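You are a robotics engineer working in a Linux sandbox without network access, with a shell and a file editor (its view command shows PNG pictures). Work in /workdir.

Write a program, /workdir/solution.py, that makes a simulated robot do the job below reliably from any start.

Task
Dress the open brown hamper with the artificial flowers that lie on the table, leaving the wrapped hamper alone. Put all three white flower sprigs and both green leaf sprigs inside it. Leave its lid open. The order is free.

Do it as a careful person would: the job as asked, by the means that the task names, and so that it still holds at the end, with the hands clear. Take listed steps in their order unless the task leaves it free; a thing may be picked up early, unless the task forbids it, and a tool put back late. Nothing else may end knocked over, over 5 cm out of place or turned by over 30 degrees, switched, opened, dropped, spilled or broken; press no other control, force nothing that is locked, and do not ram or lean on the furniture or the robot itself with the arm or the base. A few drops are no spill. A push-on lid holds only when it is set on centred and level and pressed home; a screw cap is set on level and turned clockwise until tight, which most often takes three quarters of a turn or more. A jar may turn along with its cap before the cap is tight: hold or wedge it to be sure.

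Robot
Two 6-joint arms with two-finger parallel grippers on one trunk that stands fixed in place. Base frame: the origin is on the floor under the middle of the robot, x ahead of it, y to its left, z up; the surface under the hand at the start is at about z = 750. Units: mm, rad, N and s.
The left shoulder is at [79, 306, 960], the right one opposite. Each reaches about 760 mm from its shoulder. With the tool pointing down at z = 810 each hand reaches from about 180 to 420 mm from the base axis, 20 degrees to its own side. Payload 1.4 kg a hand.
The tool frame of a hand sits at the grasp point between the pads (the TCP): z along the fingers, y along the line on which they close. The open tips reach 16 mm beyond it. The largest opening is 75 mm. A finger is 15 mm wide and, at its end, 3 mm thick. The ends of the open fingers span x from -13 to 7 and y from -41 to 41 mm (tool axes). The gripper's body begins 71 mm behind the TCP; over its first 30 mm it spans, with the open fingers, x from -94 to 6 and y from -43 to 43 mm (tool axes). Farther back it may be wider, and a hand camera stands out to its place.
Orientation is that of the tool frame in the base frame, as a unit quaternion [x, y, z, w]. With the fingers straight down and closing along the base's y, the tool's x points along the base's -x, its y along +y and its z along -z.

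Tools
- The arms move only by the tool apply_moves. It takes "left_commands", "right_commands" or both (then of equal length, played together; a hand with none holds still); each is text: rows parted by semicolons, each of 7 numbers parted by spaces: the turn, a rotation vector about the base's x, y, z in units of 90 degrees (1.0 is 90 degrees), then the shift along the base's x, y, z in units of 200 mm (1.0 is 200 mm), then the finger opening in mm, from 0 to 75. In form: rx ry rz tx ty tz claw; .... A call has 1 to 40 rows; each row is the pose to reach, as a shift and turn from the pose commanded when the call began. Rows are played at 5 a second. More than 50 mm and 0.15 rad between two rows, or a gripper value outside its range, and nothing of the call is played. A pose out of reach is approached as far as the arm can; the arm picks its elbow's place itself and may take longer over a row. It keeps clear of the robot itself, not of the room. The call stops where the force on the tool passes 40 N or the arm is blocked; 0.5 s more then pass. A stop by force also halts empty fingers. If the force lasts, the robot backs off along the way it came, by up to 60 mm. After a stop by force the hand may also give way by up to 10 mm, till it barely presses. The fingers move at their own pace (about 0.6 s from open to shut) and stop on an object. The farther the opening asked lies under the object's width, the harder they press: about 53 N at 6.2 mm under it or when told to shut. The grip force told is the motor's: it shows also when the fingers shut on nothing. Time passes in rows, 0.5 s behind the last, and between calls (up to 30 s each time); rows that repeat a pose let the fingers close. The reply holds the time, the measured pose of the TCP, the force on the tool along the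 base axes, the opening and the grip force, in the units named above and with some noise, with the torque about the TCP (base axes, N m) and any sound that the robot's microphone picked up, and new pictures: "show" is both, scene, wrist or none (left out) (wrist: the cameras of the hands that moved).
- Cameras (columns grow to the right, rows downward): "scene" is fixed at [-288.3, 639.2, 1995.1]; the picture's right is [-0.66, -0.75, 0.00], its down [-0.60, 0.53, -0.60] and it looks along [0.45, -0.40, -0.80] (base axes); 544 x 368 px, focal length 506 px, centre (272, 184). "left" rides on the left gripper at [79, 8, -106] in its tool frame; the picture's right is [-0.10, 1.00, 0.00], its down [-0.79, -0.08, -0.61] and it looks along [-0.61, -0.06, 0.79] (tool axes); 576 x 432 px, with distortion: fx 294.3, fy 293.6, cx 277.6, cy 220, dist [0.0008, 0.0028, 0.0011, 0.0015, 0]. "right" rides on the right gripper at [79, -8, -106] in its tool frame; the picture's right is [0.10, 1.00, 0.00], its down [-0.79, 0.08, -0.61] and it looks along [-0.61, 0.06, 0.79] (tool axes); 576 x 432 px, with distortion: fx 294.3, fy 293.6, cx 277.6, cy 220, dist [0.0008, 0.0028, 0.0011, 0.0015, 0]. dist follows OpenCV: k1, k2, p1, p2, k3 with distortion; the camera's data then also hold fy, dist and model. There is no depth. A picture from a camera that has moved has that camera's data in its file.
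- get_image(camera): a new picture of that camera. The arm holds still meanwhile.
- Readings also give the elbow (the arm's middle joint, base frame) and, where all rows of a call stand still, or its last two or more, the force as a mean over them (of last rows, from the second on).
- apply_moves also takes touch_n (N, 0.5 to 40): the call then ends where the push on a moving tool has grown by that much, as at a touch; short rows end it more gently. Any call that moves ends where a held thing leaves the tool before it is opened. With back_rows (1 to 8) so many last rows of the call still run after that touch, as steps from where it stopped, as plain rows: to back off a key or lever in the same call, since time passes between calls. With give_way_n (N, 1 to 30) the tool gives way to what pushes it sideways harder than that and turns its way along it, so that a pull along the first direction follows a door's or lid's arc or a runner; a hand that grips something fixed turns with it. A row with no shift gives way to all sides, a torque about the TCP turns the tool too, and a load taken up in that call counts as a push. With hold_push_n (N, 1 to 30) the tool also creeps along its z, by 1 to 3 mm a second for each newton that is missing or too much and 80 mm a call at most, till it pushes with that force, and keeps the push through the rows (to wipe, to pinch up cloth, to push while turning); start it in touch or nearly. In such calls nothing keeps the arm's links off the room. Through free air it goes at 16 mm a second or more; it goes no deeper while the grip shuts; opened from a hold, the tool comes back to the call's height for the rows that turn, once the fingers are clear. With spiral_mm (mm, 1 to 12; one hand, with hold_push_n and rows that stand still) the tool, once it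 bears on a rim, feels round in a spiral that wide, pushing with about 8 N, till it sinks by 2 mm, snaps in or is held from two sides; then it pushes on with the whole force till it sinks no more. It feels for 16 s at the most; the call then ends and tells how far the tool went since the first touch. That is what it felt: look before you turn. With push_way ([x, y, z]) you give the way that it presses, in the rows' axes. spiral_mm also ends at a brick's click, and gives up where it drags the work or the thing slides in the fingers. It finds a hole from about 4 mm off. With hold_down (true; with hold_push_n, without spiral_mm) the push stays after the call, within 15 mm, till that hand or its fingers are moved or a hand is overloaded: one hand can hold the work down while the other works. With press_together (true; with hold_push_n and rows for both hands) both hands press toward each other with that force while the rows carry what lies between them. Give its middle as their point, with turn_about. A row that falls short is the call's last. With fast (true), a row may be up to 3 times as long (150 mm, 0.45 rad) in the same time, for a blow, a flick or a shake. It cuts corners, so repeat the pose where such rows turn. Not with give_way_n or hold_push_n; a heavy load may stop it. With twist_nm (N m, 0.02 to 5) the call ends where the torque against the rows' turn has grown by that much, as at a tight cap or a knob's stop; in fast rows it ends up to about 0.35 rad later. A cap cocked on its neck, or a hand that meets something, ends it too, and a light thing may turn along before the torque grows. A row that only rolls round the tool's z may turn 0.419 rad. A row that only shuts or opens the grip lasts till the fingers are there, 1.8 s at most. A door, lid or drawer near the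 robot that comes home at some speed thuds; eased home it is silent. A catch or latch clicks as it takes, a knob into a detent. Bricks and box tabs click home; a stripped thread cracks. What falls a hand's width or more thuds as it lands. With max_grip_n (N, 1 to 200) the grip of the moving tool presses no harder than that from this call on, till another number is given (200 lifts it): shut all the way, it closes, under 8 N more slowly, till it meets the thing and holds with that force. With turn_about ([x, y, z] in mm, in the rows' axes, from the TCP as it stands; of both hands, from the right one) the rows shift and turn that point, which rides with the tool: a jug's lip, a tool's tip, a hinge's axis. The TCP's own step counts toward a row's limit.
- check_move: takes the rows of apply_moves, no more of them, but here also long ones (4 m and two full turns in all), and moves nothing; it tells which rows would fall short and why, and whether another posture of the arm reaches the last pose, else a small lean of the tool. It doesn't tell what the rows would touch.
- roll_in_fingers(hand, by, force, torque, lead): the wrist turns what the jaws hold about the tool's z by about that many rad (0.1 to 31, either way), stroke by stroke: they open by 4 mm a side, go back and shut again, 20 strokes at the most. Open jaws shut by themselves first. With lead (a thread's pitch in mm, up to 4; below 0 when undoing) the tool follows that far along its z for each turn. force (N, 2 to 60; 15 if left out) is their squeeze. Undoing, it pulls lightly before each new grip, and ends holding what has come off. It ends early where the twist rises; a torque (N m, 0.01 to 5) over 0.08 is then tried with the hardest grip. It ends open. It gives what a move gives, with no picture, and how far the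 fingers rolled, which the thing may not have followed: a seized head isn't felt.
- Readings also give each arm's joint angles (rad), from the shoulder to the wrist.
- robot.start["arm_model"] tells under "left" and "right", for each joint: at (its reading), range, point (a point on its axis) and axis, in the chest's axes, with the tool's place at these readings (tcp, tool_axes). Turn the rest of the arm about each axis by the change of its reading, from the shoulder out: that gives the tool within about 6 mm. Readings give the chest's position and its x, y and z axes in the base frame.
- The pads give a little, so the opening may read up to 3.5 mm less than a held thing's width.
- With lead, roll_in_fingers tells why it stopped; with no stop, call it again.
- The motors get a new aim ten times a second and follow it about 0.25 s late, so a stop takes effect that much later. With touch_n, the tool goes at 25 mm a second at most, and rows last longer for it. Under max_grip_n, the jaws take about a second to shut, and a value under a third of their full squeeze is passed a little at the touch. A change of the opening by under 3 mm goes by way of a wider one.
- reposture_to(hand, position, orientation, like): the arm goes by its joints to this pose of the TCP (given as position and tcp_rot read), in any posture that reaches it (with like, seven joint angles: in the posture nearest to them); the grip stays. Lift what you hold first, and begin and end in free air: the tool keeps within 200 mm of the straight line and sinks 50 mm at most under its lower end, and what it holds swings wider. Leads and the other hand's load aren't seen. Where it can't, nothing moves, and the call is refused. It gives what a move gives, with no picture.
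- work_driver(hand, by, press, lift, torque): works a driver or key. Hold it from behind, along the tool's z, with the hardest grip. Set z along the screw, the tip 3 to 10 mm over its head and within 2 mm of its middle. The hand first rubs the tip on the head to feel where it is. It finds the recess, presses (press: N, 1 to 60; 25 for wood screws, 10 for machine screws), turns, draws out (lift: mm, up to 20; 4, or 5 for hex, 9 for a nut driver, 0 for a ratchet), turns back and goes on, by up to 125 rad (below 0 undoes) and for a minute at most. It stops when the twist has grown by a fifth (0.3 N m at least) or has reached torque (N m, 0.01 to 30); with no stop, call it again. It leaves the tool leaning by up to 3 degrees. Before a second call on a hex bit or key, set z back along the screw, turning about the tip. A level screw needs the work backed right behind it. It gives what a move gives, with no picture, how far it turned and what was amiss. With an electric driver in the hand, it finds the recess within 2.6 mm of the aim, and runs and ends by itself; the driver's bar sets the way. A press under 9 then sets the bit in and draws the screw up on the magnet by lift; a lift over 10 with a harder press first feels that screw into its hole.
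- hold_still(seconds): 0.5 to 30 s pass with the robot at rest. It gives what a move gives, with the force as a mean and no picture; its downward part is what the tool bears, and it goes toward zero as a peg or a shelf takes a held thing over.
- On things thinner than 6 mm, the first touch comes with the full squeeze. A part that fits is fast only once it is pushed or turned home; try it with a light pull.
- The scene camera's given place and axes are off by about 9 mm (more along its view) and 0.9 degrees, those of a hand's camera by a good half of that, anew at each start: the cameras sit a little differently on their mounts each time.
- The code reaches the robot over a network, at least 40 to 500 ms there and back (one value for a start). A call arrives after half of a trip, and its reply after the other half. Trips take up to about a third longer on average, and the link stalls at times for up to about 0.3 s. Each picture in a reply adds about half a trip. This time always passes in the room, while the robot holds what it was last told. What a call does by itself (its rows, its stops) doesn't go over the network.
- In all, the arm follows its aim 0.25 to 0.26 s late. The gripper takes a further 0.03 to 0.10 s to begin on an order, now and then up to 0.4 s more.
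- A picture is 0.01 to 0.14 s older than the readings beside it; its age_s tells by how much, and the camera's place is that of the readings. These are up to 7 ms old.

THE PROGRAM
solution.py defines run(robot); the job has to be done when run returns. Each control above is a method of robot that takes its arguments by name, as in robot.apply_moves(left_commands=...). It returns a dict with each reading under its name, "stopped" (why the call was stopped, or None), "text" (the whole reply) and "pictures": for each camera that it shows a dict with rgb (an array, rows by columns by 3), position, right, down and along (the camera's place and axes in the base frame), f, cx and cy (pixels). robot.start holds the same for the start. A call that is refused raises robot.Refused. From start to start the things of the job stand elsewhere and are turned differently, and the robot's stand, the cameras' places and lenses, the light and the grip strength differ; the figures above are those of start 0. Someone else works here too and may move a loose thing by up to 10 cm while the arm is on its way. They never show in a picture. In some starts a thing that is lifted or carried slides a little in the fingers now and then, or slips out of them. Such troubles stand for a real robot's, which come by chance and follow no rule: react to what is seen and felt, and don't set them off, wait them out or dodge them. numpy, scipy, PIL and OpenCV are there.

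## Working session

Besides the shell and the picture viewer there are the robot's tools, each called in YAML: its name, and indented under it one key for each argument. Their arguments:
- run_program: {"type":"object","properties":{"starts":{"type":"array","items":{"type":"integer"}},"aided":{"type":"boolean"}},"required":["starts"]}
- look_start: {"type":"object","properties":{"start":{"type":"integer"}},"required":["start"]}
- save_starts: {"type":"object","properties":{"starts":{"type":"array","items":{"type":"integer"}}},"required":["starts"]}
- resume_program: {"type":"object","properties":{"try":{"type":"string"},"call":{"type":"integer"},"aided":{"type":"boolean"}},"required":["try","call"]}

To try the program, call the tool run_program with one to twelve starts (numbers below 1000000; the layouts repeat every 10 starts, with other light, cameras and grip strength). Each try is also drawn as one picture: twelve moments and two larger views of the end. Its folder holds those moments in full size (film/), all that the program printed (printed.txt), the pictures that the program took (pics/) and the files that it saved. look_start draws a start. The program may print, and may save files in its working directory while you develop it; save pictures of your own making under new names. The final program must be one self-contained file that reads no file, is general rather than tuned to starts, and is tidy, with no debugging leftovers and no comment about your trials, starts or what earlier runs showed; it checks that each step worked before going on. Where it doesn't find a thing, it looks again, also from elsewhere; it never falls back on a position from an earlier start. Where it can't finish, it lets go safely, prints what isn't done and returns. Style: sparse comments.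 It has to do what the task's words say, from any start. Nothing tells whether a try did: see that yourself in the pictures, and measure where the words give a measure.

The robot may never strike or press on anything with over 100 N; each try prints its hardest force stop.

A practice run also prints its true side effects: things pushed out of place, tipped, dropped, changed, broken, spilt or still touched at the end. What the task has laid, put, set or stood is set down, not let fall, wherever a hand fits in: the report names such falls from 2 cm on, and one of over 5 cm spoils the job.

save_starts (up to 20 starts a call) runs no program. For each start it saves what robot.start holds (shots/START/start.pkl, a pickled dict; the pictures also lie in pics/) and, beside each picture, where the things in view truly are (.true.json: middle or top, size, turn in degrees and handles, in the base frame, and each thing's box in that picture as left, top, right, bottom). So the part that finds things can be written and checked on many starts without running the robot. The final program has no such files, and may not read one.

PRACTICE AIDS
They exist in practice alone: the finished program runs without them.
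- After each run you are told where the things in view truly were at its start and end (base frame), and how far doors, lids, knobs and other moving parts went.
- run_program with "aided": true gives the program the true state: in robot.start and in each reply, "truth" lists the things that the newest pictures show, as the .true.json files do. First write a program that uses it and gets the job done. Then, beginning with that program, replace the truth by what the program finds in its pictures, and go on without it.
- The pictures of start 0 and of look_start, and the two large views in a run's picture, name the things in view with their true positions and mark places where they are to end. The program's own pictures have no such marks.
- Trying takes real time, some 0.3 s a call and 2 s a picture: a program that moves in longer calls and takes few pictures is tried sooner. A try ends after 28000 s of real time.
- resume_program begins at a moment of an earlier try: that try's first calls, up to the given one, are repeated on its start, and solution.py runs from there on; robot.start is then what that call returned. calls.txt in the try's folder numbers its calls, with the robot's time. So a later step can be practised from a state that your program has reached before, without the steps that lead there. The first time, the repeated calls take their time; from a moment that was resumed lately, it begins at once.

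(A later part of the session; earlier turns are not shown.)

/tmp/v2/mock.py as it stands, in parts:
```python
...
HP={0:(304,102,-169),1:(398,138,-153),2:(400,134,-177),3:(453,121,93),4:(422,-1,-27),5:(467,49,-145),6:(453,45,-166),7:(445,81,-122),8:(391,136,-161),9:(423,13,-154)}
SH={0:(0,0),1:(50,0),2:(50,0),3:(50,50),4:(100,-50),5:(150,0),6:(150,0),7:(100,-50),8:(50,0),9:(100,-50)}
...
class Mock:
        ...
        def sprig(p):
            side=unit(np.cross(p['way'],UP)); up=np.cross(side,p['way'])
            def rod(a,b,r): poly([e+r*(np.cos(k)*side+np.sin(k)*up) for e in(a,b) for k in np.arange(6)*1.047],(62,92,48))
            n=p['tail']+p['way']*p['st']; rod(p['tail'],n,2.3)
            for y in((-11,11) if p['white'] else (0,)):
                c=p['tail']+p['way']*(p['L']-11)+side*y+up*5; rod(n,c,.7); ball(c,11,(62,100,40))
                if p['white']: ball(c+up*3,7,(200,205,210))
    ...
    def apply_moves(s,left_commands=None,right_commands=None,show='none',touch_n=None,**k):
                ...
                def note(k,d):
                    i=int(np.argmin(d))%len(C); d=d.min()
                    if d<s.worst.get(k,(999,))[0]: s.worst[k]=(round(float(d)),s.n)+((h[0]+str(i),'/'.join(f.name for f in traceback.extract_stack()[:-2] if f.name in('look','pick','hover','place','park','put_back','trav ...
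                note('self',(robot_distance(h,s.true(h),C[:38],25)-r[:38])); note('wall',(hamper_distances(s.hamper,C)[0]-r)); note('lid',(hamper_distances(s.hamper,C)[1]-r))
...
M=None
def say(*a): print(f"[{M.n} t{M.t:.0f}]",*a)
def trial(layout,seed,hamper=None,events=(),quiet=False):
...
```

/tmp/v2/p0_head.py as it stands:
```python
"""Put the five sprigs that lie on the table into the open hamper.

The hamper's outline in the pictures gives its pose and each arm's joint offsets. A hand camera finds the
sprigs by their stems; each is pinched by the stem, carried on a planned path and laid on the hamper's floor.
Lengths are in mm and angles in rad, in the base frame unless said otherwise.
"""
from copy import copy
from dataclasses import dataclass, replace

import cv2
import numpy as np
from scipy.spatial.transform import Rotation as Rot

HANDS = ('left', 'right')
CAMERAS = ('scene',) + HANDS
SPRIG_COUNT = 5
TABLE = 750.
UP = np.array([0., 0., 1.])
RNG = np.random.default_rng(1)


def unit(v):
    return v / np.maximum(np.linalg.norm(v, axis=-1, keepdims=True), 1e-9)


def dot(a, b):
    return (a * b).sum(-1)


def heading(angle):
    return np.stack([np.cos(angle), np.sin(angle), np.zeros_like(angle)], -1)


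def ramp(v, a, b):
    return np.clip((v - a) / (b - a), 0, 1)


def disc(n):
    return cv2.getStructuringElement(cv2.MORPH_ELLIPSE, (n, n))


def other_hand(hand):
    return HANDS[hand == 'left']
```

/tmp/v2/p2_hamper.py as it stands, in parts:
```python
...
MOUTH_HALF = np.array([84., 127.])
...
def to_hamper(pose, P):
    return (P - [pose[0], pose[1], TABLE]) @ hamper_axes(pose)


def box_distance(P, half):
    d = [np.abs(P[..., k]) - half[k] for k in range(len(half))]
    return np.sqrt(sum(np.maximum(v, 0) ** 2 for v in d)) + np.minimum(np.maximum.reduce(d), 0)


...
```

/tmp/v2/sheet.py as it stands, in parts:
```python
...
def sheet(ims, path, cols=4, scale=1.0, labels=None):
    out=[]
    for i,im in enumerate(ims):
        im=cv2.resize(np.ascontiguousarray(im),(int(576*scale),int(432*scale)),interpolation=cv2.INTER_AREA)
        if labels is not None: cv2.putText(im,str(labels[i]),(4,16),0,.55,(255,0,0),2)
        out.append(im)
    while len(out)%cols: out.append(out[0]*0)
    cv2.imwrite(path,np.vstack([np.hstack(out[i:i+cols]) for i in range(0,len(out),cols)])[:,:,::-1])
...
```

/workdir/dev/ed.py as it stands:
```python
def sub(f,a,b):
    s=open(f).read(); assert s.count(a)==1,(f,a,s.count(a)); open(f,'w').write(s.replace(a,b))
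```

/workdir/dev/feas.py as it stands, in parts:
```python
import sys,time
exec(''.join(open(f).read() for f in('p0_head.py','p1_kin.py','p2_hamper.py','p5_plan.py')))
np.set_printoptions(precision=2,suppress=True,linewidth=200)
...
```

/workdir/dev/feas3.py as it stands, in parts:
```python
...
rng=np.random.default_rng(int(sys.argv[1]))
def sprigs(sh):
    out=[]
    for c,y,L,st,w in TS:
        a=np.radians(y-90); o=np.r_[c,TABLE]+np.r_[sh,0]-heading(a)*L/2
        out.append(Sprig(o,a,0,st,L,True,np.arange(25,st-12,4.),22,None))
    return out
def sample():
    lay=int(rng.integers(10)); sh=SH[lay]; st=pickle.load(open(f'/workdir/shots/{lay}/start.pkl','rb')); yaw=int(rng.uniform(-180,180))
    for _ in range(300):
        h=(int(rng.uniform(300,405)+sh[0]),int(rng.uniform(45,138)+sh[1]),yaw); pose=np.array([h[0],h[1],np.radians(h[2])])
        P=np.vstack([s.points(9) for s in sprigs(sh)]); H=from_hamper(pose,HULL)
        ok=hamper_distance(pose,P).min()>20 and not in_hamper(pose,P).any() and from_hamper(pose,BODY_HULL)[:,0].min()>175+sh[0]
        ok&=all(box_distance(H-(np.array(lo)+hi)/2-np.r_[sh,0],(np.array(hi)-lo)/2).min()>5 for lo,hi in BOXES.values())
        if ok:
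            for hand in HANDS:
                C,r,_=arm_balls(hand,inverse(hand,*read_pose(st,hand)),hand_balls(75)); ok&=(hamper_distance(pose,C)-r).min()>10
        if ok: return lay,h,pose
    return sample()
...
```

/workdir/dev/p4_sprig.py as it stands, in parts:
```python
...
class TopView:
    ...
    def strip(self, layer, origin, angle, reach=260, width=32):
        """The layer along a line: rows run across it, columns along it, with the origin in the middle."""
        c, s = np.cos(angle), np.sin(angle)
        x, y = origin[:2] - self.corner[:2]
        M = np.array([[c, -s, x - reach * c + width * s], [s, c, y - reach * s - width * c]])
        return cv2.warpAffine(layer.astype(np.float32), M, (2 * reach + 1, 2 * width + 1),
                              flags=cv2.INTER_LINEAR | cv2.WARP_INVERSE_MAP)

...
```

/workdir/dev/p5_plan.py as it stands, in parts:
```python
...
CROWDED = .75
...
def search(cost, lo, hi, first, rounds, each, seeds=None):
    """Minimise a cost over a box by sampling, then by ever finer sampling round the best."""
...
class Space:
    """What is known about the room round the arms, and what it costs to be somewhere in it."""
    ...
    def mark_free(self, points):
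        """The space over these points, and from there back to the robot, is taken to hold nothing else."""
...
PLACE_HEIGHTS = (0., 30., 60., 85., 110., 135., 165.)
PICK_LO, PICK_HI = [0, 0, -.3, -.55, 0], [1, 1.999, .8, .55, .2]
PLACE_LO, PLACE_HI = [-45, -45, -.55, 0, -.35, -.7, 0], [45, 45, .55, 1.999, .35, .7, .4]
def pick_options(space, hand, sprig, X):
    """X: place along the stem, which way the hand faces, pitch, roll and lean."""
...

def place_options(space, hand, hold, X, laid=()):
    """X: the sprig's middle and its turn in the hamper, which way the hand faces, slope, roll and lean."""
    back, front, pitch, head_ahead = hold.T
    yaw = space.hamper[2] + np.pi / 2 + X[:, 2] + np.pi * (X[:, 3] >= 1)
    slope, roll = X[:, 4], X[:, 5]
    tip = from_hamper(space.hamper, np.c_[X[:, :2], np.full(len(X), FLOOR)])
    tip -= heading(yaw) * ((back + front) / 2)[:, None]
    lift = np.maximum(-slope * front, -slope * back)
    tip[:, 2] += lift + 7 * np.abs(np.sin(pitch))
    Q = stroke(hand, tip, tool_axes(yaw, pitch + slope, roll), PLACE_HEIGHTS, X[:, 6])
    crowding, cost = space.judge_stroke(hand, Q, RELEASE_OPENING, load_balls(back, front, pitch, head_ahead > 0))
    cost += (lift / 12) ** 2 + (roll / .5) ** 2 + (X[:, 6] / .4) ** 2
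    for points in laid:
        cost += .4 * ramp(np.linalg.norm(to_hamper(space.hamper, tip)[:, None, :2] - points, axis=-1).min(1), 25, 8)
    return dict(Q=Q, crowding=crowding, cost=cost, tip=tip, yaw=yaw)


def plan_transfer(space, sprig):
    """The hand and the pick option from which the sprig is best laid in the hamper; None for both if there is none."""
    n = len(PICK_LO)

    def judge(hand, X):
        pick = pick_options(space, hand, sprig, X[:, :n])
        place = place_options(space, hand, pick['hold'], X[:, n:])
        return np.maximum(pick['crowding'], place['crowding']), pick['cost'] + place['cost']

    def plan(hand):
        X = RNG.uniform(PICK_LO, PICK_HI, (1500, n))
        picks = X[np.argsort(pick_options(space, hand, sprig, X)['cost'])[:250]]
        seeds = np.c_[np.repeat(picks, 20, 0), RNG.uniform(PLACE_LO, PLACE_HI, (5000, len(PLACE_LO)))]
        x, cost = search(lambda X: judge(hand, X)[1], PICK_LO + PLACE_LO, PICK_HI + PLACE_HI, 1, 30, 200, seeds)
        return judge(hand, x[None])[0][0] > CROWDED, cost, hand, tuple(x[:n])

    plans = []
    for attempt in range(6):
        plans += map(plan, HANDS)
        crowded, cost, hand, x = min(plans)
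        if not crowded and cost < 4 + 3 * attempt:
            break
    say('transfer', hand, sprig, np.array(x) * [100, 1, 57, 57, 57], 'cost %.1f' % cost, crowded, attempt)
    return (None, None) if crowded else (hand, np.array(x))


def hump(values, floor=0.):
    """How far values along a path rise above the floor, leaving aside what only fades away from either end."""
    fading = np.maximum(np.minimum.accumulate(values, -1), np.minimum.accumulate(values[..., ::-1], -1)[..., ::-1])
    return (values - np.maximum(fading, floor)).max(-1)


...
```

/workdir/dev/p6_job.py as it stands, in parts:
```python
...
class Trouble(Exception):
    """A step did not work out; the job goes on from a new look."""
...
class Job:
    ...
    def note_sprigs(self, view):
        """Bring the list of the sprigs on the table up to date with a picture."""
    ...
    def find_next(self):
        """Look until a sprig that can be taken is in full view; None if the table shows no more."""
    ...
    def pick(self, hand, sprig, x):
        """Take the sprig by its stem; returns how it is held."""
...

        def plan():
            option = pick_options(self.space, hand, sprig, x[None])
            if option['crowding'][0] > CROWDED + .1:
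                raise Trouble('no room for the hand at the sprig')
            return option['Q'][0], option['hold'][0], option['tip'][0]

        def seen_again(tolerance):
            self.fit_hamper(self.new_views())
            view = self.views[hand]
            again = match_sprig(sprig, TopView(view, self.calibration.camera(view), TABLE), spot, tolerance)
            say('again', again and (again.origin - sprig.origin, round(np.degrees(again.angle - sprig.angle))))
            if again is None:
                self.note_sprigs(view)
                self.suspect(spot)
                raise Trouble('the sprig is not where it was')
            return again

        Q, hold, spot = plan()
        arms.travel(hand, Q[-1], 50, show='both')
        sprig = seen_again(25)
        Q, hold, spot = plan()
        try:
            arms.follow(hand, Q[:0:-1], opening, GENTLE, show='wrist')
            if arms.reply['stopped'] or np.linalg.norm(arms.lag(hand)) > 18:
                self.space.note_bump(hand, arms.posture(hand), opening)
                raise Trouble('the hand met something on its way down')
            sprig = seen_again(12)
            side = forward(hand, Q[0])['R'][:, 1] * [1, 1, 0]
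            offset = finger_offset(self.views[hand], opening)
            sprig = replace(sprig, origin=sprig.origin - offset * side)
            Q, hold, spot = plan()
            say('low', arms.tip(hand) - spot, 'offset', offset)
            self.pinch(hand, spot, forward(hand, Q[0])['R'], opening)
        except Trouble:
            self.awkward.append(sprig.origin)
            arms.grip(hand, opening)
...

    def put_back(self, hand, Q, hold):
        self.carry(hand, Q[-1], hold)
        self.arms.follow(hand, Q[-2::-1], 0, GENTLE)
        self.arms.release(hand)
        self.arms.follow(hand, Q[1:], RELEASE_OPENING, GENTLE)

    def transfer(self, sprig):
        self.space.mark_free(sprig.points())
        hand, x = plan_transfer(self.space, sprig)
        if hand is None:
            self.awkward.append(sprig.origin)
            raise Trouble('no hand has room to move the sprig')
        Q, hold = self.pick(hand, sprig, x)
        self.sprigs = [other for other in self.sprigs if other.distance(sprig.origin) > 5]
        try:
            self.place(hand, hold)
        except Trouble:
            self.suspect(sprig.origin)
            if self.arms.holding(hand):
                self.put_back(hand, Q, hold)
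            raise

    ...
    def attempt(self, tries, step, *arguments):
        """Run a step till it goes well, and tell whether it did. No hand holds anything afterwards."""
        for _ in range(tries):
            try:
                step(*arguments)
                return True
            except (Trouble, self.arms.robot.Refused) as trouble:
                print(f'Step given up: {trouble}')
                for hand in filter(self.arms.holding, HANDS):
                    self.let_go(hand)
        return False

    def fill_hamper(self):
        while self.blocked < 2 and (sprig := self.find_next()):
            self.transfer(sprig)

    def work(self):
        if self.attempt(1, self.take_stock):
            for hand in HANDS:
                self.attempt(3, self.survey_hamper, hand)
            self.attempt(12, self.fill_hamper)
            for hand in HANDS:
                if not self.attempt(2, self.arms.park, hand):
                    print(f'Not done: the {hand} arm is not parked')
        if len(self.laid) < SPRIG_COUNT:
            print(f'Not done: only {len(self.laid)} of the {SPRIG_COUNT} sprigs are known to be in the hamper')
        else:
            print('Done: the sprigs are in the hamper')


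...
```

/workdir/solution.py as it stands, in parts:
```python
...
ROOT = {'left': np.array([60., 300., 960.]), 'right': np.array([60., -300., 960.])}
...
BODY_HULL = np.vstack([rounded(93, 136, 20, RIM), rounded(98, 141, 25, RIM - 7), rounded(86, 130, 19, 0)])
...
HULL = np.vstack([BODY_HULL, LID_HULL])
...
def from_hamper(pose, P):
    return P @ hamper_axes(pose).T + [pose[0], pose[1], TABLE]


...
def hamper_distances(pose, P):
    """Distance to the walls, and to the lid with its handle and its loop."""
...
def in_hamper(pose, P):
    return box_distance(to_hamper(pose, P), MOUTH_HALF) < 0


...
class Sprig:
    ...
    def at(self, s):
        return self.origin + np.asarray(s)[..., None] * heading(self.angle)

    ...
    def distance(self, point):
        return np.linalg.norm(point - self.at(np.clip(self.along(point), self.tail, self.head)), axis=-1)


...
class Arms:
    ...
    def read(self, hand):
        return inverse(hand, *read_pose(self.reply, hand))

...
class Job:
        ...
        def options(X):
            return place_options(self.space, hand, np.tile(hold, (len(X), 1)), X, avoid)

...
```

```bash
cd /workdir/dev; export OMP_NUM_THREADS=1; mkdir -p ../dev_bak5; cp p[0-9]_*.py ../dev_bak5/; python3 - <<'E'
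from ed import sub
sub('p0_head.py', "from scipy.spatial.transform import Rotation as Rot", "from scipy.spatial import ConvexHull\nfrom scipy.spatial.transform import Rotation as Rot")
sub('p5_plan.py', '''def hump(values, floor=0.):''', '''def plan_relay(space, sprig, others):
    """A hand, its pick option, and a stroke that lays the sprig where the other hand can take it on; or None."""
    n = len(PICK_LO)
    table = ConvexHull(np.vstack([from_hamper(space.hamper, BODY_HULL[BODY_HULL[:, 2] == 0]), sprig.points()])[:, :2])
    lo = [*table.min_bound, -np.pi] + PICK_LO[3:] + 2 * PICK_LO
    hi = [*table.max_bound, np.pi] + PICK_HI[3:] + 2 * PICK_HI

    def judge(hand, X):
        """X: the sprig's new place and turn, roll and lean when laying it, then the two hands' pick options."""
        first, second = X[:, -2 * n:-n], X[:, -n:]
        moved = replace(sprig, origin=np.c_[X[:, :2], np.full(len(X), TABLE)], angle=X[:, 2])
        points = moved.at(np.linspace(sprig.tail, sprig.head, 9)[:, None])
        gaps = [-(points[..., :2] @ table.equations[:, :2].T + table.equations[:, 2]).max(-1) + 15,
                hamper_distances(space.hamper, points)[0] - 25, -1. * in_hamper(space.hamper, points) * 50]
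        shortfall = np.maximum(-np.min(gaps + [other.distance(points) - 35 for other in others], (0, 1)), 0)
        steps = [pick_options(space, hand, sprig, first), pick_options(space, other_hand(hand), moved, second),
                 pick_options(space, hand, moved, np.c_[first[:, :3], X[:, 3:5]])]
        crowding = np.max([step['crowding'] for step in steps] + [shortfall / 10], 0)
        return crowding, sum(step['cost'] for step in steps) + shortfall, moved, steps[2]['Q']

    for hand in 3 * sorted(HANDS, key=lambda hand: np.linalg.norm(ROOT[hand] - sprig.origin))[:1]:
        x, cost = search(lambda X: judge(hand, X)[1], lo, hi, 8000, 60, 300)
        crowding, _, moved, Q = judge(hand, x[None])
        moved = replace(moved, origin=moved.origin[0], angle=moved.angle[0])
        say('relay', hand, moved, 'cost %.1f crowding %.2f' % (cost, crowding[0]), x * ([1, 1, 57, 57, 57] + 2 * [100, 1, 57, 57, 57]))
        if crowding[0] < CROWDED and plan_transfer(space, moved)[0]:
            return hand, x[-2 * n:-n], Q[0]
    return None


def hump(values, floor=0.):''')
E
cat > feas4.py <<'E'
import sys,re,time
from mock import *
import mock
verbose=len(sys.argv)>3
mock.say=print if verbose else (lambda *a:None)
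src=open('feas3.py').read(); exec(src[src.index('def sprigs'):src.index('def sample')])
cases=[l for f in('/tmp/feas3.txt','/tmp/feas3b.txt') for l in open(f) if 'X' in l]
for l in cases[int(sys.argv[1]):int(sys.argv[2])]:
    lay=int(l[0]); h=eval(re.search(r'\(.*?\)',l)[0]); pose=np.array([h[0],h[1],np.radians(h[2])]); res=l.split(')',1)[1].split()[:5]; t=time.time()
    S=Space(dict(hamper=pose,left=np.zeros(6),right=np.zeros(6))); S.berth=dict.fromkeys(HANDS,0.); S.mark_free(from_hamper(pose,HULL)); sp=sprigs(SH[lay])
    for s in sp: S.mark_free(s.points())
    left=[sp[k] for k in(3,2,4,0,1) if res[k][0]=='X']; out=''
    while left:
        s=left.pop(0); r=plan_relay(S,s,left); out+=' %d:%s'%(sp.index(s),r[0][0] if r else 'X')
    print(lay,h,out,'%.0fs'%(time.time()-t),flush=True)
E
cp /tmp/feas3.txt feas3a.txt; cp /tmp/feas3b.txt feas3b.txt; timeout 560 python3 feas4.py 0 5 v 2>&1 | cut -c1-200
```

```text
relay right <[ 385. -135.] a290 L212 st160 r22 W> cost 9.8 crowding 0.30 [348.9 -35.1 -69.8  -5.5   5.3  80.8   1.8   7.7 -12.4   3.1  36.3   0.2  21.4  12.6   9.6]
transfer left <[ 385. -135.] a290 L212 st160 r22 W> [65.3  0.3 29.7 13.5  3.3] cost 9.1 False 2
3 (439, 150, 50)  4:r 11s
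relay right <[392. -73.] a112 L167 st128 r22 W> cost 20.0 crowding 0.47 [ 422.7 -150.   111.3   25.3    6.9   59.5    1.3   -0.8    8.1    5.4   72.     1.7    5.3   23.4    3.1]
transfer left <[392. -73.] a112 L167 st128 r22 W> [55.7  2.   8.8 24.   1.1] cost 7.2 False 2
relay right <[ 428. -207.] a287 L180 st135 r22 W> cost 8.4 crowding 0.30 [ 400.6 -120.7  -72.1   -1.1    2.5   90.5    1.7    9.1   -2.4    0.4   34.1    0.3   22.5   23.2    5. ]
transfer left <[ 428. -207.] a287 L180 st135 r22 W> [77.8  0.8 30.2 21.4  1.7] cost 9.1 False 2
relay right <[ 478. -218.] a295 L212 st160 r22 W> cost 17.0 crowding 0.45 [ 433.  -122.3  -64.7    5.9    5.3   71.7    0.9    0.8   13.8    0.8   20.1    1.    23.8   28.9    2.4]
transfer left <[ 478. -218.] a295 L212 st160 r22 W> [ 4.5  0.4 19.  29.9  2.8] cost 15.6 False 4
6 (497, 99, 59)  3:r 2:r 4:r 37s
relay right <[ 401. -223.] a289 L212 st160 r22 W> cost 17.5 crowding 0.52 [ 366.2 -122.9  -70.4    8.8    5.2   78.9    0.5   -2.6   12.9    5.5   16.     0.4   23.    28.1    0.6]
transfer left <[ 401. -223.] a289 L212 st160 r22 W> [ 0.   0.1 19.1 26.6  1.9] cost 14.5 False 4
1 (450, 50, 40)  4:r 18s
relay right <[428. -72.] a110 L167 st128 r22 W> cost 23.6 crowding 0.39 [ 456.2 -150.   109.4   30.7    0.1   55.3    1.7    0.7   10.9    2.    42.6    2.     6.6   23.     5.4]
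transfer left <[428. -72.] a110 L167 st128 r22 W> [22.1  1.2 10.7 20.7  9.9] cost 9.9 False 2
relay right <[ 460. -255.] a282 L180 st135 r22 W> cost 9.2 crowding 0.29 [ 441.  -166.5  -77.6    1.5    2.3   80.9    0.7   -8.8   -0.3    0.1    4.8    0.7   27.    19.4    2.3]
transfer left <[ 460. -255.] a282 L180 st135 r22 W> [ 5.8  0.9 25.7 22.5  2.3] cost 12.1 False 3
relay right <[ 477. -138.] a108 L212 st160 r22 W> cost 19.8 crowding 0.55 [ 510.2 -239.1  107.5   14.     8.2   47.9    1.5   -0.8  -14.3    3.    72.     1.7   16.    29.8    5.5]
transfer left <[ 477. -138.] a108 L212 st160 r22 W> [62.1  1.3 18.7 31.2  3.4] cost 14.7 False 4
6 (530, 50, 22)  3:r 2:r 4:r 36s
relay right <[ 477. -181.] a111 L212 st160 r22 W> cost 12.2 crowding 0.26 [ 515.5 -279.9  110.7   -2.6    2.6   48.8    0.8    5.6   14.3    0.2   97.5    1.3   23.4   23.2    0.8]
transfer left <[ 477. -181.] a111 L212 st160 r22 W> [55.7  1.2 32.7 22.7  2.6] cost 10.5 False 3
6 (525, 129, 63)  4:r 12s
```

```bash
cd /workdir/dev; cmp ../solution.py final_v5.txt && echo "solution.py = final v5"; diff -q . ../dev_bak5 | grep differ; pgrep -af "feas|mock|events" ; grep -n "def plan_relay" -A34 p5_plan.py | head -50
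```

```text
solution.py = final v5
Files ./p0_head.py and ../dev_bak5/p0_head.py differ
Files ./p5_plan.py and ../dev_bak5/p5_plan.py differ
50 [kworker/R-quota_events_unbound]
9502 [kworker/u8:4-events_unbound]
10166 [kworker/u8:5-events_unbound]
10709 [kworker/1:1-events]
186:def plan_relay(space, sprig, others):
187-    """A hand, its pick option, and a stroke that lays the sprig where the other hand can take it on; or None."""
188-    n = len(PICK_LO)
189-    table = ConvexHull(np.vstack([from_hamper(space.hamper, BODY_HULL[BODY_HULL[:, 2] == 0]), sprig.points()])[:, :2])
190-    lo = [*table.min_bound, -np.pi] + PICK_LO[3:] + 2 * PICK_LO
191-    hi = [*table.max_bound, np.pi] + PICK_HI[3:] + 2 * PICK_HI
192-
193-    def judge(hand, X):
194-        """X: the sprig's new place and turn, roll and lean when laying it, then the two hands' pick options."""
195-        first, second = X[:, -2 * n:-n], X[:, -n:]
196-        moved = replace(sprig, origin=np.c_[X[:, :2], np.full(len(X), TABLE)], angle=X[:, 2])
197-        points = moved.at(np.linspace(sprig.tail, sprig.head, 9)[:, None])
198-        gaps = [-(points[..., :2] @ table.equations[:, :2].T + table.equations[:, 2]).max(-1) + 15,
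199-                hamper_distances(space.hamper, points)[0] - 25, -1. * in_hamper(space.hamper, points) * 50]
200-        shortfall = np.maximum(-np.min(gaps + [other.distance(points) - 35 for other in others], (0, 1)), 0)
201-        steps = [pick_options(space, hand, sprig, first), pick_options(space, other_hand(hand), moved, second),
202-                 pick_options(space, hand, moved, np.c_[first[:, :3], X[:, 3:5]])]
203-        crowding = np.max([step['crowding'] for step in steps] + [shortfall / 10], 0)
204-        return crowding, sum(step['cost'] for step in steps) + shortfall, moved, steps[2]['Q']
205-
206-    for hand in 3 * sorted(HANDS, key=lambda hand: np.linalg.norm(ROOT[hand] - sprig.origin))[:1]:
207-        x, cost = search(lambda X: judge(hand, X)[1], lo, hi, 8000, 60, 300)
208-        crowding, _, moved, Q = judge(hand, x[None])
209-        moved = replace(moved, origin=moved.origin[0], angle=moved.angle[0])
210-        say('relay', hand, moved, 'cost %.1f crowding %.2f' % (cost, crowding[0]), x * ([1, 1, 57, 57, 57] + 2 * [100, 1, 57, 57, 57]))
211-        if crowding[0] < CROWDED and plan_transfer(space, moved)[0]:
212-            return hand, x[-2 * n:-n], Q[0]
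213-    return None
214-
215-
216-def hump(values, floor=0.):
217-    """How far values along a path rise above the floor, leaving aside what only fades away from either end."""
218-    fading = np.maximum(np.minimum.accumulate(values, -1), np.minimum.accumulate(values[..., ::-1], -1)[..., ::-1])
219-    return (values - np.maximum(fading, floor)).max(-1)
220-
```

```bash
cd /workdir/dev; export OMP_NUM_THREADS=1; python3 - <<'E'
from ed import sub
s=open('p5_plan.py').read()
a,b=s.index('def plan_relay'),s.index('def hump(')
s=s[:a]+'''def plan_relay(space, sprig, others):
    """How one hand can lay the sprig down for the other: hand, pick option, stroke and the sprig as laid; or None."""
    n = len(PICK_LO)
    table = ConvexHull(np.vstack([from_hamper(space.hamper, BODY_HULL[BODY_HULL[:, 2] == 0]), sprig.points()])[:, :2])
    lo = [*table.min_bound, -np.pi] + PICK_LO[3:] + 2 * PICK_LO
    hi = [*table.max_bound, np.pi] + PICK_HI[3:] + 2 * PICK_HI

    def laid(X):
        return replace(sprig, origin=X[..., :3] * [1, 1, 0] + TABLE * UP, angle=X.T[2])

    def judge(hand, X):
        """X: the sprig's new place and turn, the roll and lean to lay it with, and each hand's pick option."""
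        first, second, moved = X[:, -2 * n:-n], X[:, -n:], laid(X)
        points = moved.at(np.linspace(sprig.tail, sprig.head, 9)[:, None])
        outside = (points[..., :2] @ table.equations[:, :2].T + table.equations[:, 2]).max(-1)
        gaps = [10 - outside, box_distance(to_hamper(space.hamper, points), MOUTH_HALF) - 45]
        shortfall = np.maximum(-np.min(gaps + [other.distance(points) - 35 for other in others], (0, 1)), 0)
        steps = [pick_options(space, hand, sprig, first), pick_options(space, other_hand(hand), moved, second),
                 pick_options(space, hand, moved, np.c_[first[:, :3], X[:, 3:5]])]
        crowding = np.max([step['crowding'] for step in steps] + [shortfall / 10], 0)
        return crowding, sum(step['cost'] for step in steps) + shortfall, steps[-1]['Q']

    for hand in 2 * sorted(HANDS, key=lambda hand: np.linalg.norm(ROOT[hand] - sprig.origin)):
        x, _ = search(lambda X: judge(hand, X)[1], lo, hi, 8000, 80, 300)
        crowding, _, Q = judge(hand, x[None])
        say('relay', hand, laid(x), 'crowding %.2f' % crowding[0], x * ([1, 1, 57, 57, 57] + 2 * [100, 1, 57, 57, 57]))
        if crowding[0] < CROWDED and plan_transfer(space, laid(x))[0]:
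            return hand, x[-2 * n:-n], Q[0], laid(x)
    return None


'''+s[b:]
open('p5_plan.py','w').write(s)
sub('p6_job.py','''    def put_back(self, hand, Q, hold):
        self.carry''','''    def lay_on_table(self, hand, Q, hold):
        self.carry''')
sub('p6_job.py','''    def transfer(self, sprig):
        self.space.mark_free(sprig.points())
        hand, x = plan_transfer(self.space, sprig)
        if hand is None:
            self.awkward.append(sprig.origin)
            raise Trouble('no hand has room to move the sprig')
        Q, hold = self.pick(hand, sprig, x)
        self.sprigs = [other for other in self.sprigs if other.distance(sprig.origin) > 5]
''','''    def others(self, sprig):
        return [other for other in self.sprigs if other.distance(sprig.origin) > 5]

    def relay(self, sprig):
        """Move a sprig that neither hand can take all the way into the reach of the hand that has room."""
        plan = plan_relay(self.space, sprig, self.others(sprig))
        if plan is None:
            self.awkward.append(sprig.origin)
            raise Trouble('no hand has room to move the sprig')
        hand, x, Q, moved = plan
        _, hold = self.pick(hand, sprig, x)
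        self.sprigs = self.others(sprig)
        self.lay_on_table(hand, Q, hold)
        self.sprigs.append(moved)

    def transfer(self, sprig):
        self.space.mark_free(sprig.points())
        hand, x = plan_transfer(self.space, sprig)
        if hand is None:
            self.relay(sprig)
            return
        Q, hold = self.pick(hand, sprig, x)
        self.sprigs = self.others(sprig)
''')
sub('p6_job.py','self.put_back(hand, Q, hold)','self.lay_on_table(hand, Q, hold)')
sub('p6_job.py','''        while self.blocked < 2 and (sprig := self.find_next()):
            self.transfer(sprig)
''','''        for _ in range(3 * SPRIG_COUNT):
            if self.blocked > 1 or (sprig := self.find_next()) is None:
                return
            self.transfer(sprig)
''')
s=open('mock.py').read().replace("'put_back'","'lay_on_table'"); open('mock.py','w').write(s)
E
cat > relays.py <<'E'
import sys,re
from mock import *
cases=[l for f in('feas3a.txt','feas3b.txt') for l in open(f) if 'X' in l]
for k in map(int,sys.argv[1].split(',')):
    l=cases[k]; h=eval(re.search(r'\(.*?\)',l)[0])
    if len(sys.argv)>2: M=trial(int(l[0]),k,hamper=h); continue
    with contextlib.redirect_stdout(io.StringIO()) as o: M=trial(int(l[0]),k,hamper=h,quiet=True)
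    print(k,l[0],h,[p['state'] for p in M.sprigs].count('in'),'t%.0f'%M.t,{k:v if v[2:] else v[0] for k,v in M.worst.items() if k!='joint' and v[0]<14},'falls',o.getvalue().split('falls')[1].strip()[:230].replace("'Done: the sprigs are in the hamper'",'').replace('Step given up: ',''),flush=True)
E
timeout 570 python3 relays.py 0,1,2,3
```

```text
0 3 (439, 150, 50) 0 t564 {'wall': 11} falls [] ['the left camera could not make out the hamper', 'no room for the hand at the sprig', 'no room for the hand at the sprig', 'no room for the hand at the sprig', 'Step 
1 6 (497, 99, 59) 5 t585 {'wall': 9} falls [0, 4, 5, 9, 3, 5, 4, 6] ['no room for the hand at the sprig', 'no room for the hand at the sprig', 'no room for the hand at the sprig', ]
2 1 (450, 50, 40) 5 t275 {'wall': 6, 'lid': (9, 52, 'r31', 'place', '[ 394  -72 1089]'), 'tin': (1, 43, 'r8', 'pick', '[ 503 -415  836]')} falls [23, 28, 28, 3, 5] []
```

```bash
cd /workdir/dev; export OMP_NUM_THREADS=1; timeout 200 python3 -u relays.py 0 v 2>&1 | grep -v "path\|match" | cut -c1-190 | head -48
```

```text
[0 t0] locate [384.7 139.8   2.6] 0.8858377486467361
[0 t0] found [<[422. 463.] a319 L134 st42 r22>]
[0 t0] found [<[ 459. -240.] a274 L221 st158 r22 W>, <[ 380. -200.] a265 L190 st144 r22 W>]
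[0 t0] look left gain 0.75 cost -14.8
[3 t13] hamper moved? [385.  148.9   2.5] [429.6 125.1   0.7] [440.1 152.2   0.9] 1.29 0.59 0.91 0.17
[3 t13] hamper [440.1 152.2  50.2] share 0.91 [array([ 0.2,  0.2,  0.1,  0.2, -0.4,  0.2]), array([0., 0., 0., 0., 0., 0.])]
[3 t13] found []
Step given up: the left camera could not make out the hamper
[3 t13] look left gain 0.79 cost -15.5
[4 t16] hamper [439.2 153.8  50.5] share 0.98 [array([ 0.1,  0.2,  0.1,  0.2, -0.2,  0.2]), array([0., 0., 0., 0., 0., 0.])]
[4 t16] found []
[4 t16] look right gain 0.86 cost -16.6
[7 t29] hamper [438.  149.5  50.2] share 0.91 [array([-0.2,  0.2,  0.1,  0.2, -0.4,  0.2]), array([ 0.3,  0.2,  0. , -1.6, -0.2, -0.4])]
[7 t29] found []
[7 t29] look right gain 0.97 cost -19.0
[8 t33] hamper [438.1 149.1  50.2] share 0.82 [array([-0.2,  0.2,  0.1,  0.2, -0.4,  0.2]), array([ 0.4,  0.1,  0. , -1.6, -0.4, -0.3])]
[8 t33] found [<[ 388. -203.] a266 L188 st142 r22 W>, <[ 418. -100.] a180 L148 st133 r22>]
[8 t33] transfer left <[ 388. -203.] a266 L188 st142 r22 W> [86.6  0.3 17.  28.6  4.4] cost 9.8 False 2
[13 t56] hamper [438.3 149.4  50.2] share 0.59 [array([-0.2,  0.2,  0.1,  0.2, -0.4,  0.2]), array([ 0.4,  0.1,  0. , -1.6, -0.4, -0.2])]
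[13 t56] again (array([-1.7, -3.9,  0. ]), 2)
Step given up: no room for the hand at the sprig
[13 t56] look right gain 0.99 cost -19.2
[17 t76] hamper [438.4 149.6  50.2] share 0.52 [array([-0.2,  0.2,  0.1,  0.2, -0.4,  0.2]), array([ 0.4,  0.1,  0. , -1.6, -0.4, -0.3])]
[17 t76] found [<[ 388. -203.] a266 L188 st135 r22 W>, <[ 407. -100.] a180 L172 st132 r22 W>, <[ 465. -198.] a274 L134 st105 r22>]
[17 t76] transfer left <[ 388. -203.] a266 L188 st135 r22 W> [97.7  0.4 11.3 29.7  3.9] cost 9.8 False 2
[22 t100] hamper [438.5 149.7  50.2] share 0.59 [array([-0.2,  0.2,  0.1,  0.2, -0.4,  0.2]), array([ 0.4,  0.1,  0. , -1.6, -0.4, -0.3])]
[22 t100] again (array([-1.5, -3.9,  0. ]), 2)
Step given up: no room for the hand at the sprig
[22 t100] look right gain 0.92 cost -18.0
[27 t123] hamper [438.7 149.3  50.3] share 0.87 [array([-0.2,  0.2,  0.1,  0.2, -0.4,  0.2]), array([ 0.4,  0.1,  0. , -1.7, -0.5, -0.2])]
[27 t123] found [<[ 468. -241.] a274 L221 st124 r22 W>, <[ 388. -203.] a266 L188 st140 r22 W>, <[ 415. -100.] a180 L157 st133 r22>]
[27 t123] transfer left <[ 388. -203.] a266 L188 st140 r22 W> [100.    0.4  15.4  29.6   0.8] cost 9.7 False 2
[32 t145] hamper [438.9 149.4  50.3] share 0.59 [array([-0.2,  0.2,  0.1,  0.2, -0.4,  0.2]), array([ 0.4,  0.1,  0. , -1.7, -0.5, -0.2])]
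[32 t145] again (array([-2.1, -3.9,  0. ]), 1)
Step given up: no room for the hand at the sprig
[32 t145] look right gain 0.92 cost -18.0
[36 t167] hamper [438.8 149.5  50.2] share 0.81 [array([-0.2,  0.2,  0.1,  0.2, -0.4,  0.2]), array([ 0.4,  0.1,  0. , -1.7, -0.5, -0.2])]
[36 t167] found [<[ 389. -204.] a266 L188 st122 r22 W>, <[ 418. -100.] a180 L151 st133 r22>]
[36 t167] transfer left <[ 389. -204.] a266 L188 st122 r22 W> [97.3  0.6 11.7 29.5  0. ] cost 9.7 False 2
[41 t191] hamper [438.9 149.6  50.2] share 0.59 [array([-0.2,  0.2,  0.1,  0.2, -0.4,  0.2]), array([ 0.4,  0.1,  0. , -1.7, -0.5, -0.2])]
[41 t191] again (array([-2.2, -3.9,  0. ]), 2)
Step given up: no room for the hand at the sprig
[41 t191] look right gain 0.99 cost -19.2
[46 t213] hamper [438.8 149.5  50.2] share 0.82 [array([-0.2,  0.2,  0.1,  0.2, -0.4,  0.2]), array([ 0.4,  0.1,  0. , -1.7, -0.5, -0.2])]
[46 t213] found [<[ 389. -204.] a266 L189 st139 r22 W>, <[ 406. -100.] a180 L172 st132 r22 W>]
[46 t213] transfer left <[ 389. -204.] a266 L189 st139 r22 W> [100.    0.9  12.6  29.5   0. ] cost 9.7 False 2
[51 t236] hamper [438.8 149.6  50.2] share 0.58 [array([-0.2,  0.2,  0.1,  0.2, -0.4,  0.2]), array([ 0.4,  0.1,  0. , -1.7, -0.5, -0.2])]
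[51 t236] again (array([-1.8, -1.9,  0. ]), 2)
```

```bash
cd /workdir/dev; export OMP_NUM_THREADS=1; python3 - <<'E'
from ed import sub
sub('p5_plan.py','''def place_options(space, hand, hold, X, laid=()):''','''def adjust_pick(space, hand, sprig, x):
    """The pick option as it is or, if the latest look leaves it no room, the best one close to it."""
    if pick_options(space, hand, sprig, x[None])['crowding'][0] < CROWDED:
        return x
    lo, hi = np.maximum(x - PICK_LEEWAY, PICK_LO), np.minimum(x + PICK_LEEWAY, PICK_HI)
    return search(lambda X: pick_options(space, hand, sprig, X)['cost'], lo, hi, 300, 8, 60)[0]


def place_options(space, hand, hold, X, laid=()):''')
sub('p5_plan.py','''PICK_LO, PICK_HI = [0, 0, -.3, -.55, 0], [1, 1.999, .8, .55, .2]''','''PICK_LO, PICK_HI, PICK_LEEWAY = [0, 0, -.3, -.55, 0], [1, 1.999, .8, .55, .2], [.1, 0, .1, .1, .1]''')
sub('p6_job.py','''        def plan():
            option = pick_options''','''        def plan():
            x[:] = adjust_pick(self.space, hand, sprig, x)
            option = pick_options''')
E
python3 relays.py 0,1,2,3,4,5,6,7,8,9,10,11,12,13,14,15,16 > /tmp/relays.txt 2>&1; cat /tmp/relays.txt
```

```text
Still running in the background as job /tmp/bash_jobs.1000/2e83c40f65fb (pid 11109).
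```

```bash
cat /tmp/relays.txt | cut -c1-330; ls /tmp/bash_jobs.1000/2e83c40f65fb; pgrep -af relays.py | head -3; cd /workdir/dev; cmp ../solution.py final_v5.txt && echo "solution.py = final v5"
```

```text
0 3 (439, 150, 50) 5 t364 {'wall': 7, 'lid': (12, 39, 'l29', 'pick', '[ 191  111 1120]')} falls [6, 8, 5, 6, 0, 14] ['the left camera could not make out the hamper', ]
1 6 (497, 99, 59) 5 t464 {'wall': 9} falls [0, 4, 5, 9, 3, 4, 6, 5] []
2 1 (450, 50, 40) 5 t275 {'wall': 6, 'lid': (9, 52, 'r31', 'place', '[ 394  -72 1089]'), 'tin': (1, 43, 'r8', 'pick', '[ 503 -415  836]')} falls [23, 28, 28, 3, 5] []
3 6 (530, 50, 22) 5 t447 {'wall': 8, 'lid': (11, 58, 'l27', 'pick', '[ 373 -118 1013]')} falls [6, 12, 1, 5, 1, 17, 9, 8] []
4 6 (525, 129, 63) 4 t868 {'wall': 8, 'lid': (13, 195, 'l8', 'pick/travel', '[ 482 -103  961]')} falls [11, 4, 12, 6, 15] ['the sprig is not where it was', 'the sprig is not where it was', 'the sprig is not where it was', 'the sprig is not where it was', 'th
5 3 (400, 187, 53) 5 t396 {'wall': (0, 100, 'l38', 'place', '[538 173 769]'), 'lid': (2, 18, 'r25', 'place/hover/travel', '[ 311  147 1083]')} falls [2, 5, 2, 3, 7, 7, 23] ['no room for the hand in the hamper', ]
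6 1 (421, 121, 48) 3 t773 {'wall': 7, 'lid': (11, 32, 'r24', 'lay_on_table', '[322 -86 927]')} falls [3, 12, 2, 3, 8] ['no hand has room to move the sprig', 'the sprig is not where it was', 'the sprig is not where it was', 'the sprig is not where it was', 'Step given up:
pid
stderr
stdout
waiter
solution.py = final v5
```

```bash
kill -- -$(cat /tmp/bash_jobs.1000/2e83c40f65fb/pid); cd /workdir/dev; export OMP_NUM_THREADS=1; cat > relay1.py <<'E'
import sys,re
from mock import *
import mock
cases=[l for f in('feas3a.txt','feas3b.txt') for l in open(f) if 'X' in l]
k=int(sys.argv[1]); l=cases[k]; h=eval(re.search(r'\(.*?\)',l)[0]); n=[0]
class Enough(BaseException): pass
def pr(*a,**kw):
    print(*a,**kw)
    if str(a[0]).startswith('Step given up: '+sys.argv[2]):
        n[0]+=1
        if n[0]>=2: raise Enough
mock.print=pr
try: trial(int(l[0]),k,hamper=h)
except Enough: pass
P=[p for p in mock.M.pics if p[0][-1]!="s"][-6:]; sheet([p for _,p in P],"/workdir/viz/a.png",cols=3,scale=.7,labels=[l for l,_ in P])
E
timeout 500 python3 -u relay1.py 4 "the sprig is not" 2>&1 | grep -v "path\|hamper \[" | cut -c1-200 | tail -24; grep -n "def match_sprig" -A26 p4_sprig.py
```

```text
[32 t115] look left gain 1.00 cost -19.4
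[33 t119] found [<[549. 353.] a179 L165 st127 r22 W>]
[33 t119] transfer left <[549. 353.] a179 L165 st127 r22 W> [80.4  1.9 14.3 -0.2  3.7] cost 1.2 False 0
[34 t124] match 0 0.02 [60. 53. 47. 40. 23.  2. 16. 25. 33. 42. 50.]
[34 t124] again (array([-0. , -0.6,  0. ]), 0)
[35 t127] match -2 0.02 [63. 59. 53. 45. 28.  5. 26. 32. 37. 43. 50.]
[35 t127] again (array([ 2. , -0.1,  0. ]), 0)
[35 t127] low [-3.8  1.  28.2] offset 0.5
[36 t129] pressed [ 5.9  0.7 -2. ] [ 5.6  0.7 12.1] [0. 0. 0.]
[37 t130] eased [ 7.1  0.9 -1.8] [0. 0. 0.]
[38 t132] grip 2.7 [10.1  1.2 -1.8]
[39 t135] place [ 26.2 -26.7  15.6   1.7  -0.2   9.4   7.6] cost 0.9 crowding 0.16
[41 t144] place [ 26.2 -26.7  15.6   1.7  -0.2   9.4   7.6] cost 0.9 crowding 0.16
[42 t147] down [ 1.2 -0.7 65. ] [ 1.1 -0.8  5. ] [0. 0. 0.]
[43 t149] down [ 1.6 -0.6  3.1] [ 1.5 -0.7  3.1] [0. 0. 0.]
[46 t155] laid 109
[46 t155] look right gain 0.88 cost -16.3
[50 t173] found [<[ 506. -149.] a180 L173 st133 r22 W>, <[ 493. -183.] a86 L48 st45 r22>]
[50 t173] transfer left <[ 506. -149.] a180 L173 st133 r22 W> [100.    1.7  39.1  -3.    4.2] cost 15.4 False 4
[54 t194] match 2 0.03 [44. 37. 34. 31. 29.  4. 25. 33. 37. 44. 49.]
[54 t194] again (array([-2. , -0.8,  0. ]), -1)
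[55 t197] again None
[55 t197] found []
Step given up: the sprig is not where it was
173:def match_sprig(sprig, top, spot, tolerance):
174-    """The sprig as a nearer picture of the spot shows it, or None if it no longer lies there."""
175-    shifts = np.arange(-80, 81, 2)
176-    for middle, angle, _ in stem_lines(top):
177-        turn = (angle - sprig.angle + np.pi / 2) % np.pi - np.pi / 2
178-        way = heading(sprig.angle + turn)
179-        foot = middle + dot(spot - middle, way) * way
180-        if abs(turn) > .2 or np.linalg.norm((foot - spot)[:2]) > tolerance:
181-            continue
182-        origin = foot - sprig.along(spot) * way
183-        pattern = top.pattern(origin, sprig.angle + turn)
184-        moved = np.array([np.roll(pattern, -shift, 1) for shift in shifts])
185-        amount = np.nansum(moved ** 2 + sprig.pattern ** 2, (1, 2)) + 1
186-        misfit = np.nansum((moved - sprig.pattern) ** 2, (1, 2)) / amount
187-        best = np.argmin(misfit + .1 * (shifts / 80) ** 2 + .0005 * np.abs(shifts))
188-        say('match', shifts[best], '%.2f' % misfit[best], (misfit[::8] * 100).round())
189-        if abs(shifts[best]) < tolerance + 10 and misfit[best] < .5:
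190-            return replace(sprig, origin=origin + shifts[best] * way, angle=sprig.angle + turn)
191-    return None
```

View /workdir/viz/a.png

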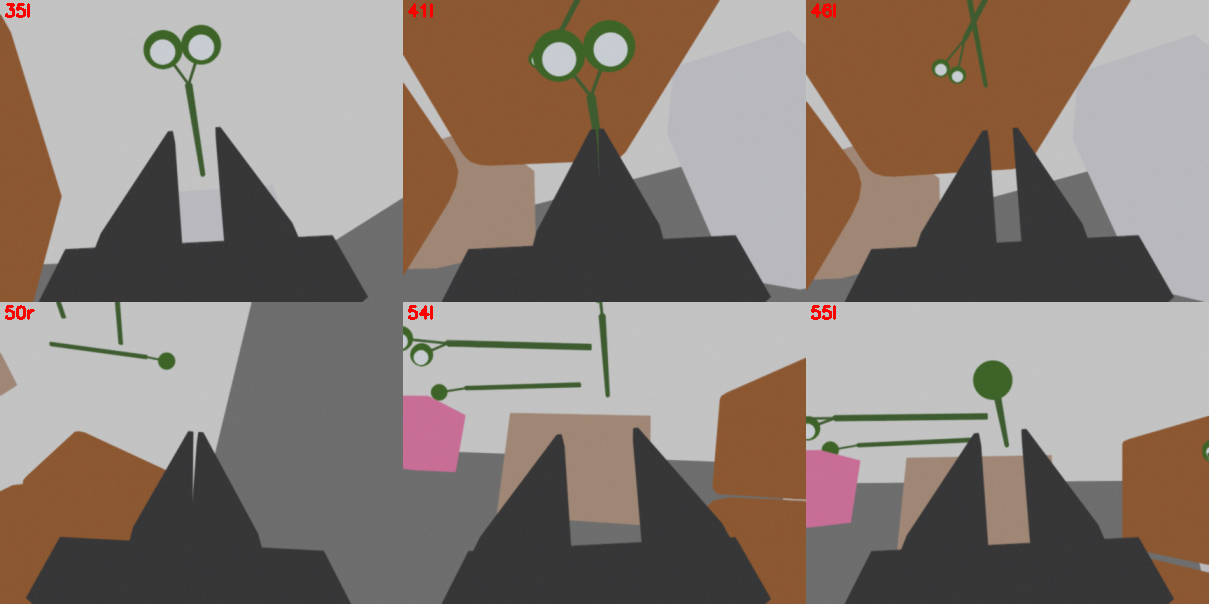

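```bash
cd /workdir/dev; python3 - <<'E'
import glob,re,numpy as np
rows=[]
for f in sorted(glob.glob('/workdir/runs/0*/say.txt')):
    n=int(f.split('/')[-2][:3])
    if n<12: continue
    cur=None
    for l in open(f):
        m=re.search(r'transfer (\w+) <(.*?)> \[(.*?)\]',l)
        if m:
            v=np.array(m[3].split(),float); cur=[n,int(f.split('start')[1].split('/')[0]),m[1][0],v[2],v[3],0,'-']; rows.append(cur)
        elif cur and '] again' in l: cur[5]+= 'None' not in l; cur[6]='lost' if 'None' in l else cur[6]
        elif cur and '] grip' in l: cur[6]='ok' if float(l.split('grip')[1].split()[0])>.7 else 'miss'
for lo,hi in((-20,15),(15,22),(22,28),(28,34),(34,50)):
    R=[r for r in rows if lo<=r[3]<hi]; print(lo,hi,len(R),{k:[r[6] for r in R].count(k) for k in('ok','miss','lost','-')},sorted({r[1]%10 for r in R}))
print([(r[0],r[1],r[2],r[3],r[4],r[6]) for r in rows if r[3]>=30])
E
```

```text
-20 15 128 {'ok': 105, 'miss': 0, 'lost': 0, '-': 23} [0, 1, 2, 3, 4, 5, 6, 7, 8, 9]
15 22 26 {'ok': 25, 'miss': 1, 'lost': 0, '-': 0} [0, 1, 2, 3, 4, 5, 6, 7, 8, 9]
22 28 2 {'ok': 1, 'miss': 1, 'lost': 0, '-': 0} [2]
28 34 1 {'ok': 0, 'miss': 0, 'lost': 0, '-': 1} [3]
34 50 3 {'ok': 3, 'miss': 0, 'lost': 0, '-': 0} [3, 7]
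[(12, 123, 'l', np.float64(42.6), np.float64(16.4), 'ok'), (14, 67, 'l', np.float64(37.4), np.float64(-15.3), 'ok'), (26, 9787, 'l', np.float64(36.9), np.float64(9.6), 'ok')]
```

```bash
cd /workdir/dev; export OMP_NUM_THREADS=1; python3 - <<'E'
from ed import sub
sub('p6_job.py','def seen_again(tolerance):','def seen_again(tolerance, may_hide=False):')
sub('p6_job.py','''            if again is None:
                self.note_sprigs(view)''','''            if again is None and not may_hide:
                self.note_sprigs(view)''')
sub('p6_job.py','''            return again

''','''            return again or sprig

''')
sub('p6_job.py','''            sprig = seen_again(12)
''','''            sprig = seen_again(12, may_hide=x[2] > .5)  # seen from so low down, the head can cover the stem
''')
sub('p5_plan.py','''np.array(x) * [100, 1, 57, 57, 57], 'cost %.1f' % cost, crowded, attempt)''','''np.array(x) * [100, 1, 57, 57, 57], 'cost %.1f' % cost, crowded, attempt)''')
E
cat > feas5.py <<'E'
import sys,re,time
from mock import *
import mock
log=[]
mock.say=lambda *a:log.append(a)
src=open('feas3.py').read(); exec(src[src.index('def sprigs'):src.index('def sample')])
for lay in map(int,sys.argv[1:]):
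    h=HP[lay]; pose=np.array([h[0],h[1],np.radians(h[2])]); out=''
    S=Space(dict(hamper=pose,left=np.zeros(6),right=np.zeros(6))); S.berth=dict.fromkeys(HANDS,0.); S.mark_free(from_hamper(pose,HULL)); sp=sprigs(SH[lay])
    for s in sp: S.mark_free(s.points())
    for s in sp:
        hand,x=plan_transfer(S,s); p=pick_options(S,hand,s,x[None])
        f=lambda X:place_options(S,hand,np.tile(p['hold'],(len(X),1)),X); y,_=search(lambda X:f(X)['cost'],PLACE_LO,PLACE_HI,4000,16,200)
        out+=' | %s %s p%.0f c%.2f/%.2f'%(hand[0],log[-1][4][5:],x[2]*57,p['crowding'][0],f(y[None])['crowding'][0])
    print(lay,out,flush=True)
E
timeout 500 python3 feas5.py 0 1 3 4 5 6 7 9
```

```text
0  | l 1.8 p1 c-0.00/0.05 | l 1.7 p18 c-0.00/0.16 | r 0.1 p2 c-0.00/0.05 | r 1.2 p9 c-0.00/0.09 | r 4.0 p4 c-0.00/0.14
1  | l 5.7 p1 c0.20/0.19 | l 7.2 p10 c0.32/0.05 | r 1.5 p5 c-0.00/0.09 | r 2.1 p16 c-0.00/0.11 | r 5.1 p6 c-0.00/0.14
3  | l 1.9 p-2 c-0.00/0.04 | l 1.5 p14 c-0.00/0.20 | r 2.6 p-9 c-0.00/0.35 | r 9.9 p-0 c0.09/0.46 | r 6.6 p-9 c-0.00/0.37
4  | l 3.3 p-7 c-0.00/0.19 | l 4.2 p-0 c-0.00/0.25 | r 0.5 p4 c-0.00/0.06 | r 3.2 p18 c0.24/0.17 | r 4.2 p9 c-0.00/0.09
5  | l 1.7 p7 c-0.00/0.04 | l 1.4 p18 c-0.00/0.10 | r 0.4 p3 c-0.00/0.04 | r 3.4 p18 c0.24/0.13 | r 4.3 p3 c-0.00/0.13
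6  | l 1.5 p3 c-0.00/0.05 | l 1.3 p19 c-0.00/0.15 | r 0.2 p1 c-0.00/0.03 | r 1.6 p14 c0.19/0.09 | r 4.1 p1 c-0.00/0.12
7  | l 7.3 p13 c0.39/0.24 | l 9.3 p7 c0.50/0.05 | r 1.7 p-5 c-0.00/0.01 | r 3.1 p16 c-0.00/0.13 | r 5.8 p-6 c-0.00/0.18
9  | l 1.4 p5 c-0.00/0.05 | l 1.2 p16 c-0.00/0.12 | r 0.2 p-1 c-0.00/0.02 | r 1.6 p16 c0.19/0.14 | r 4.1 p6 c-0.00/0.11
```

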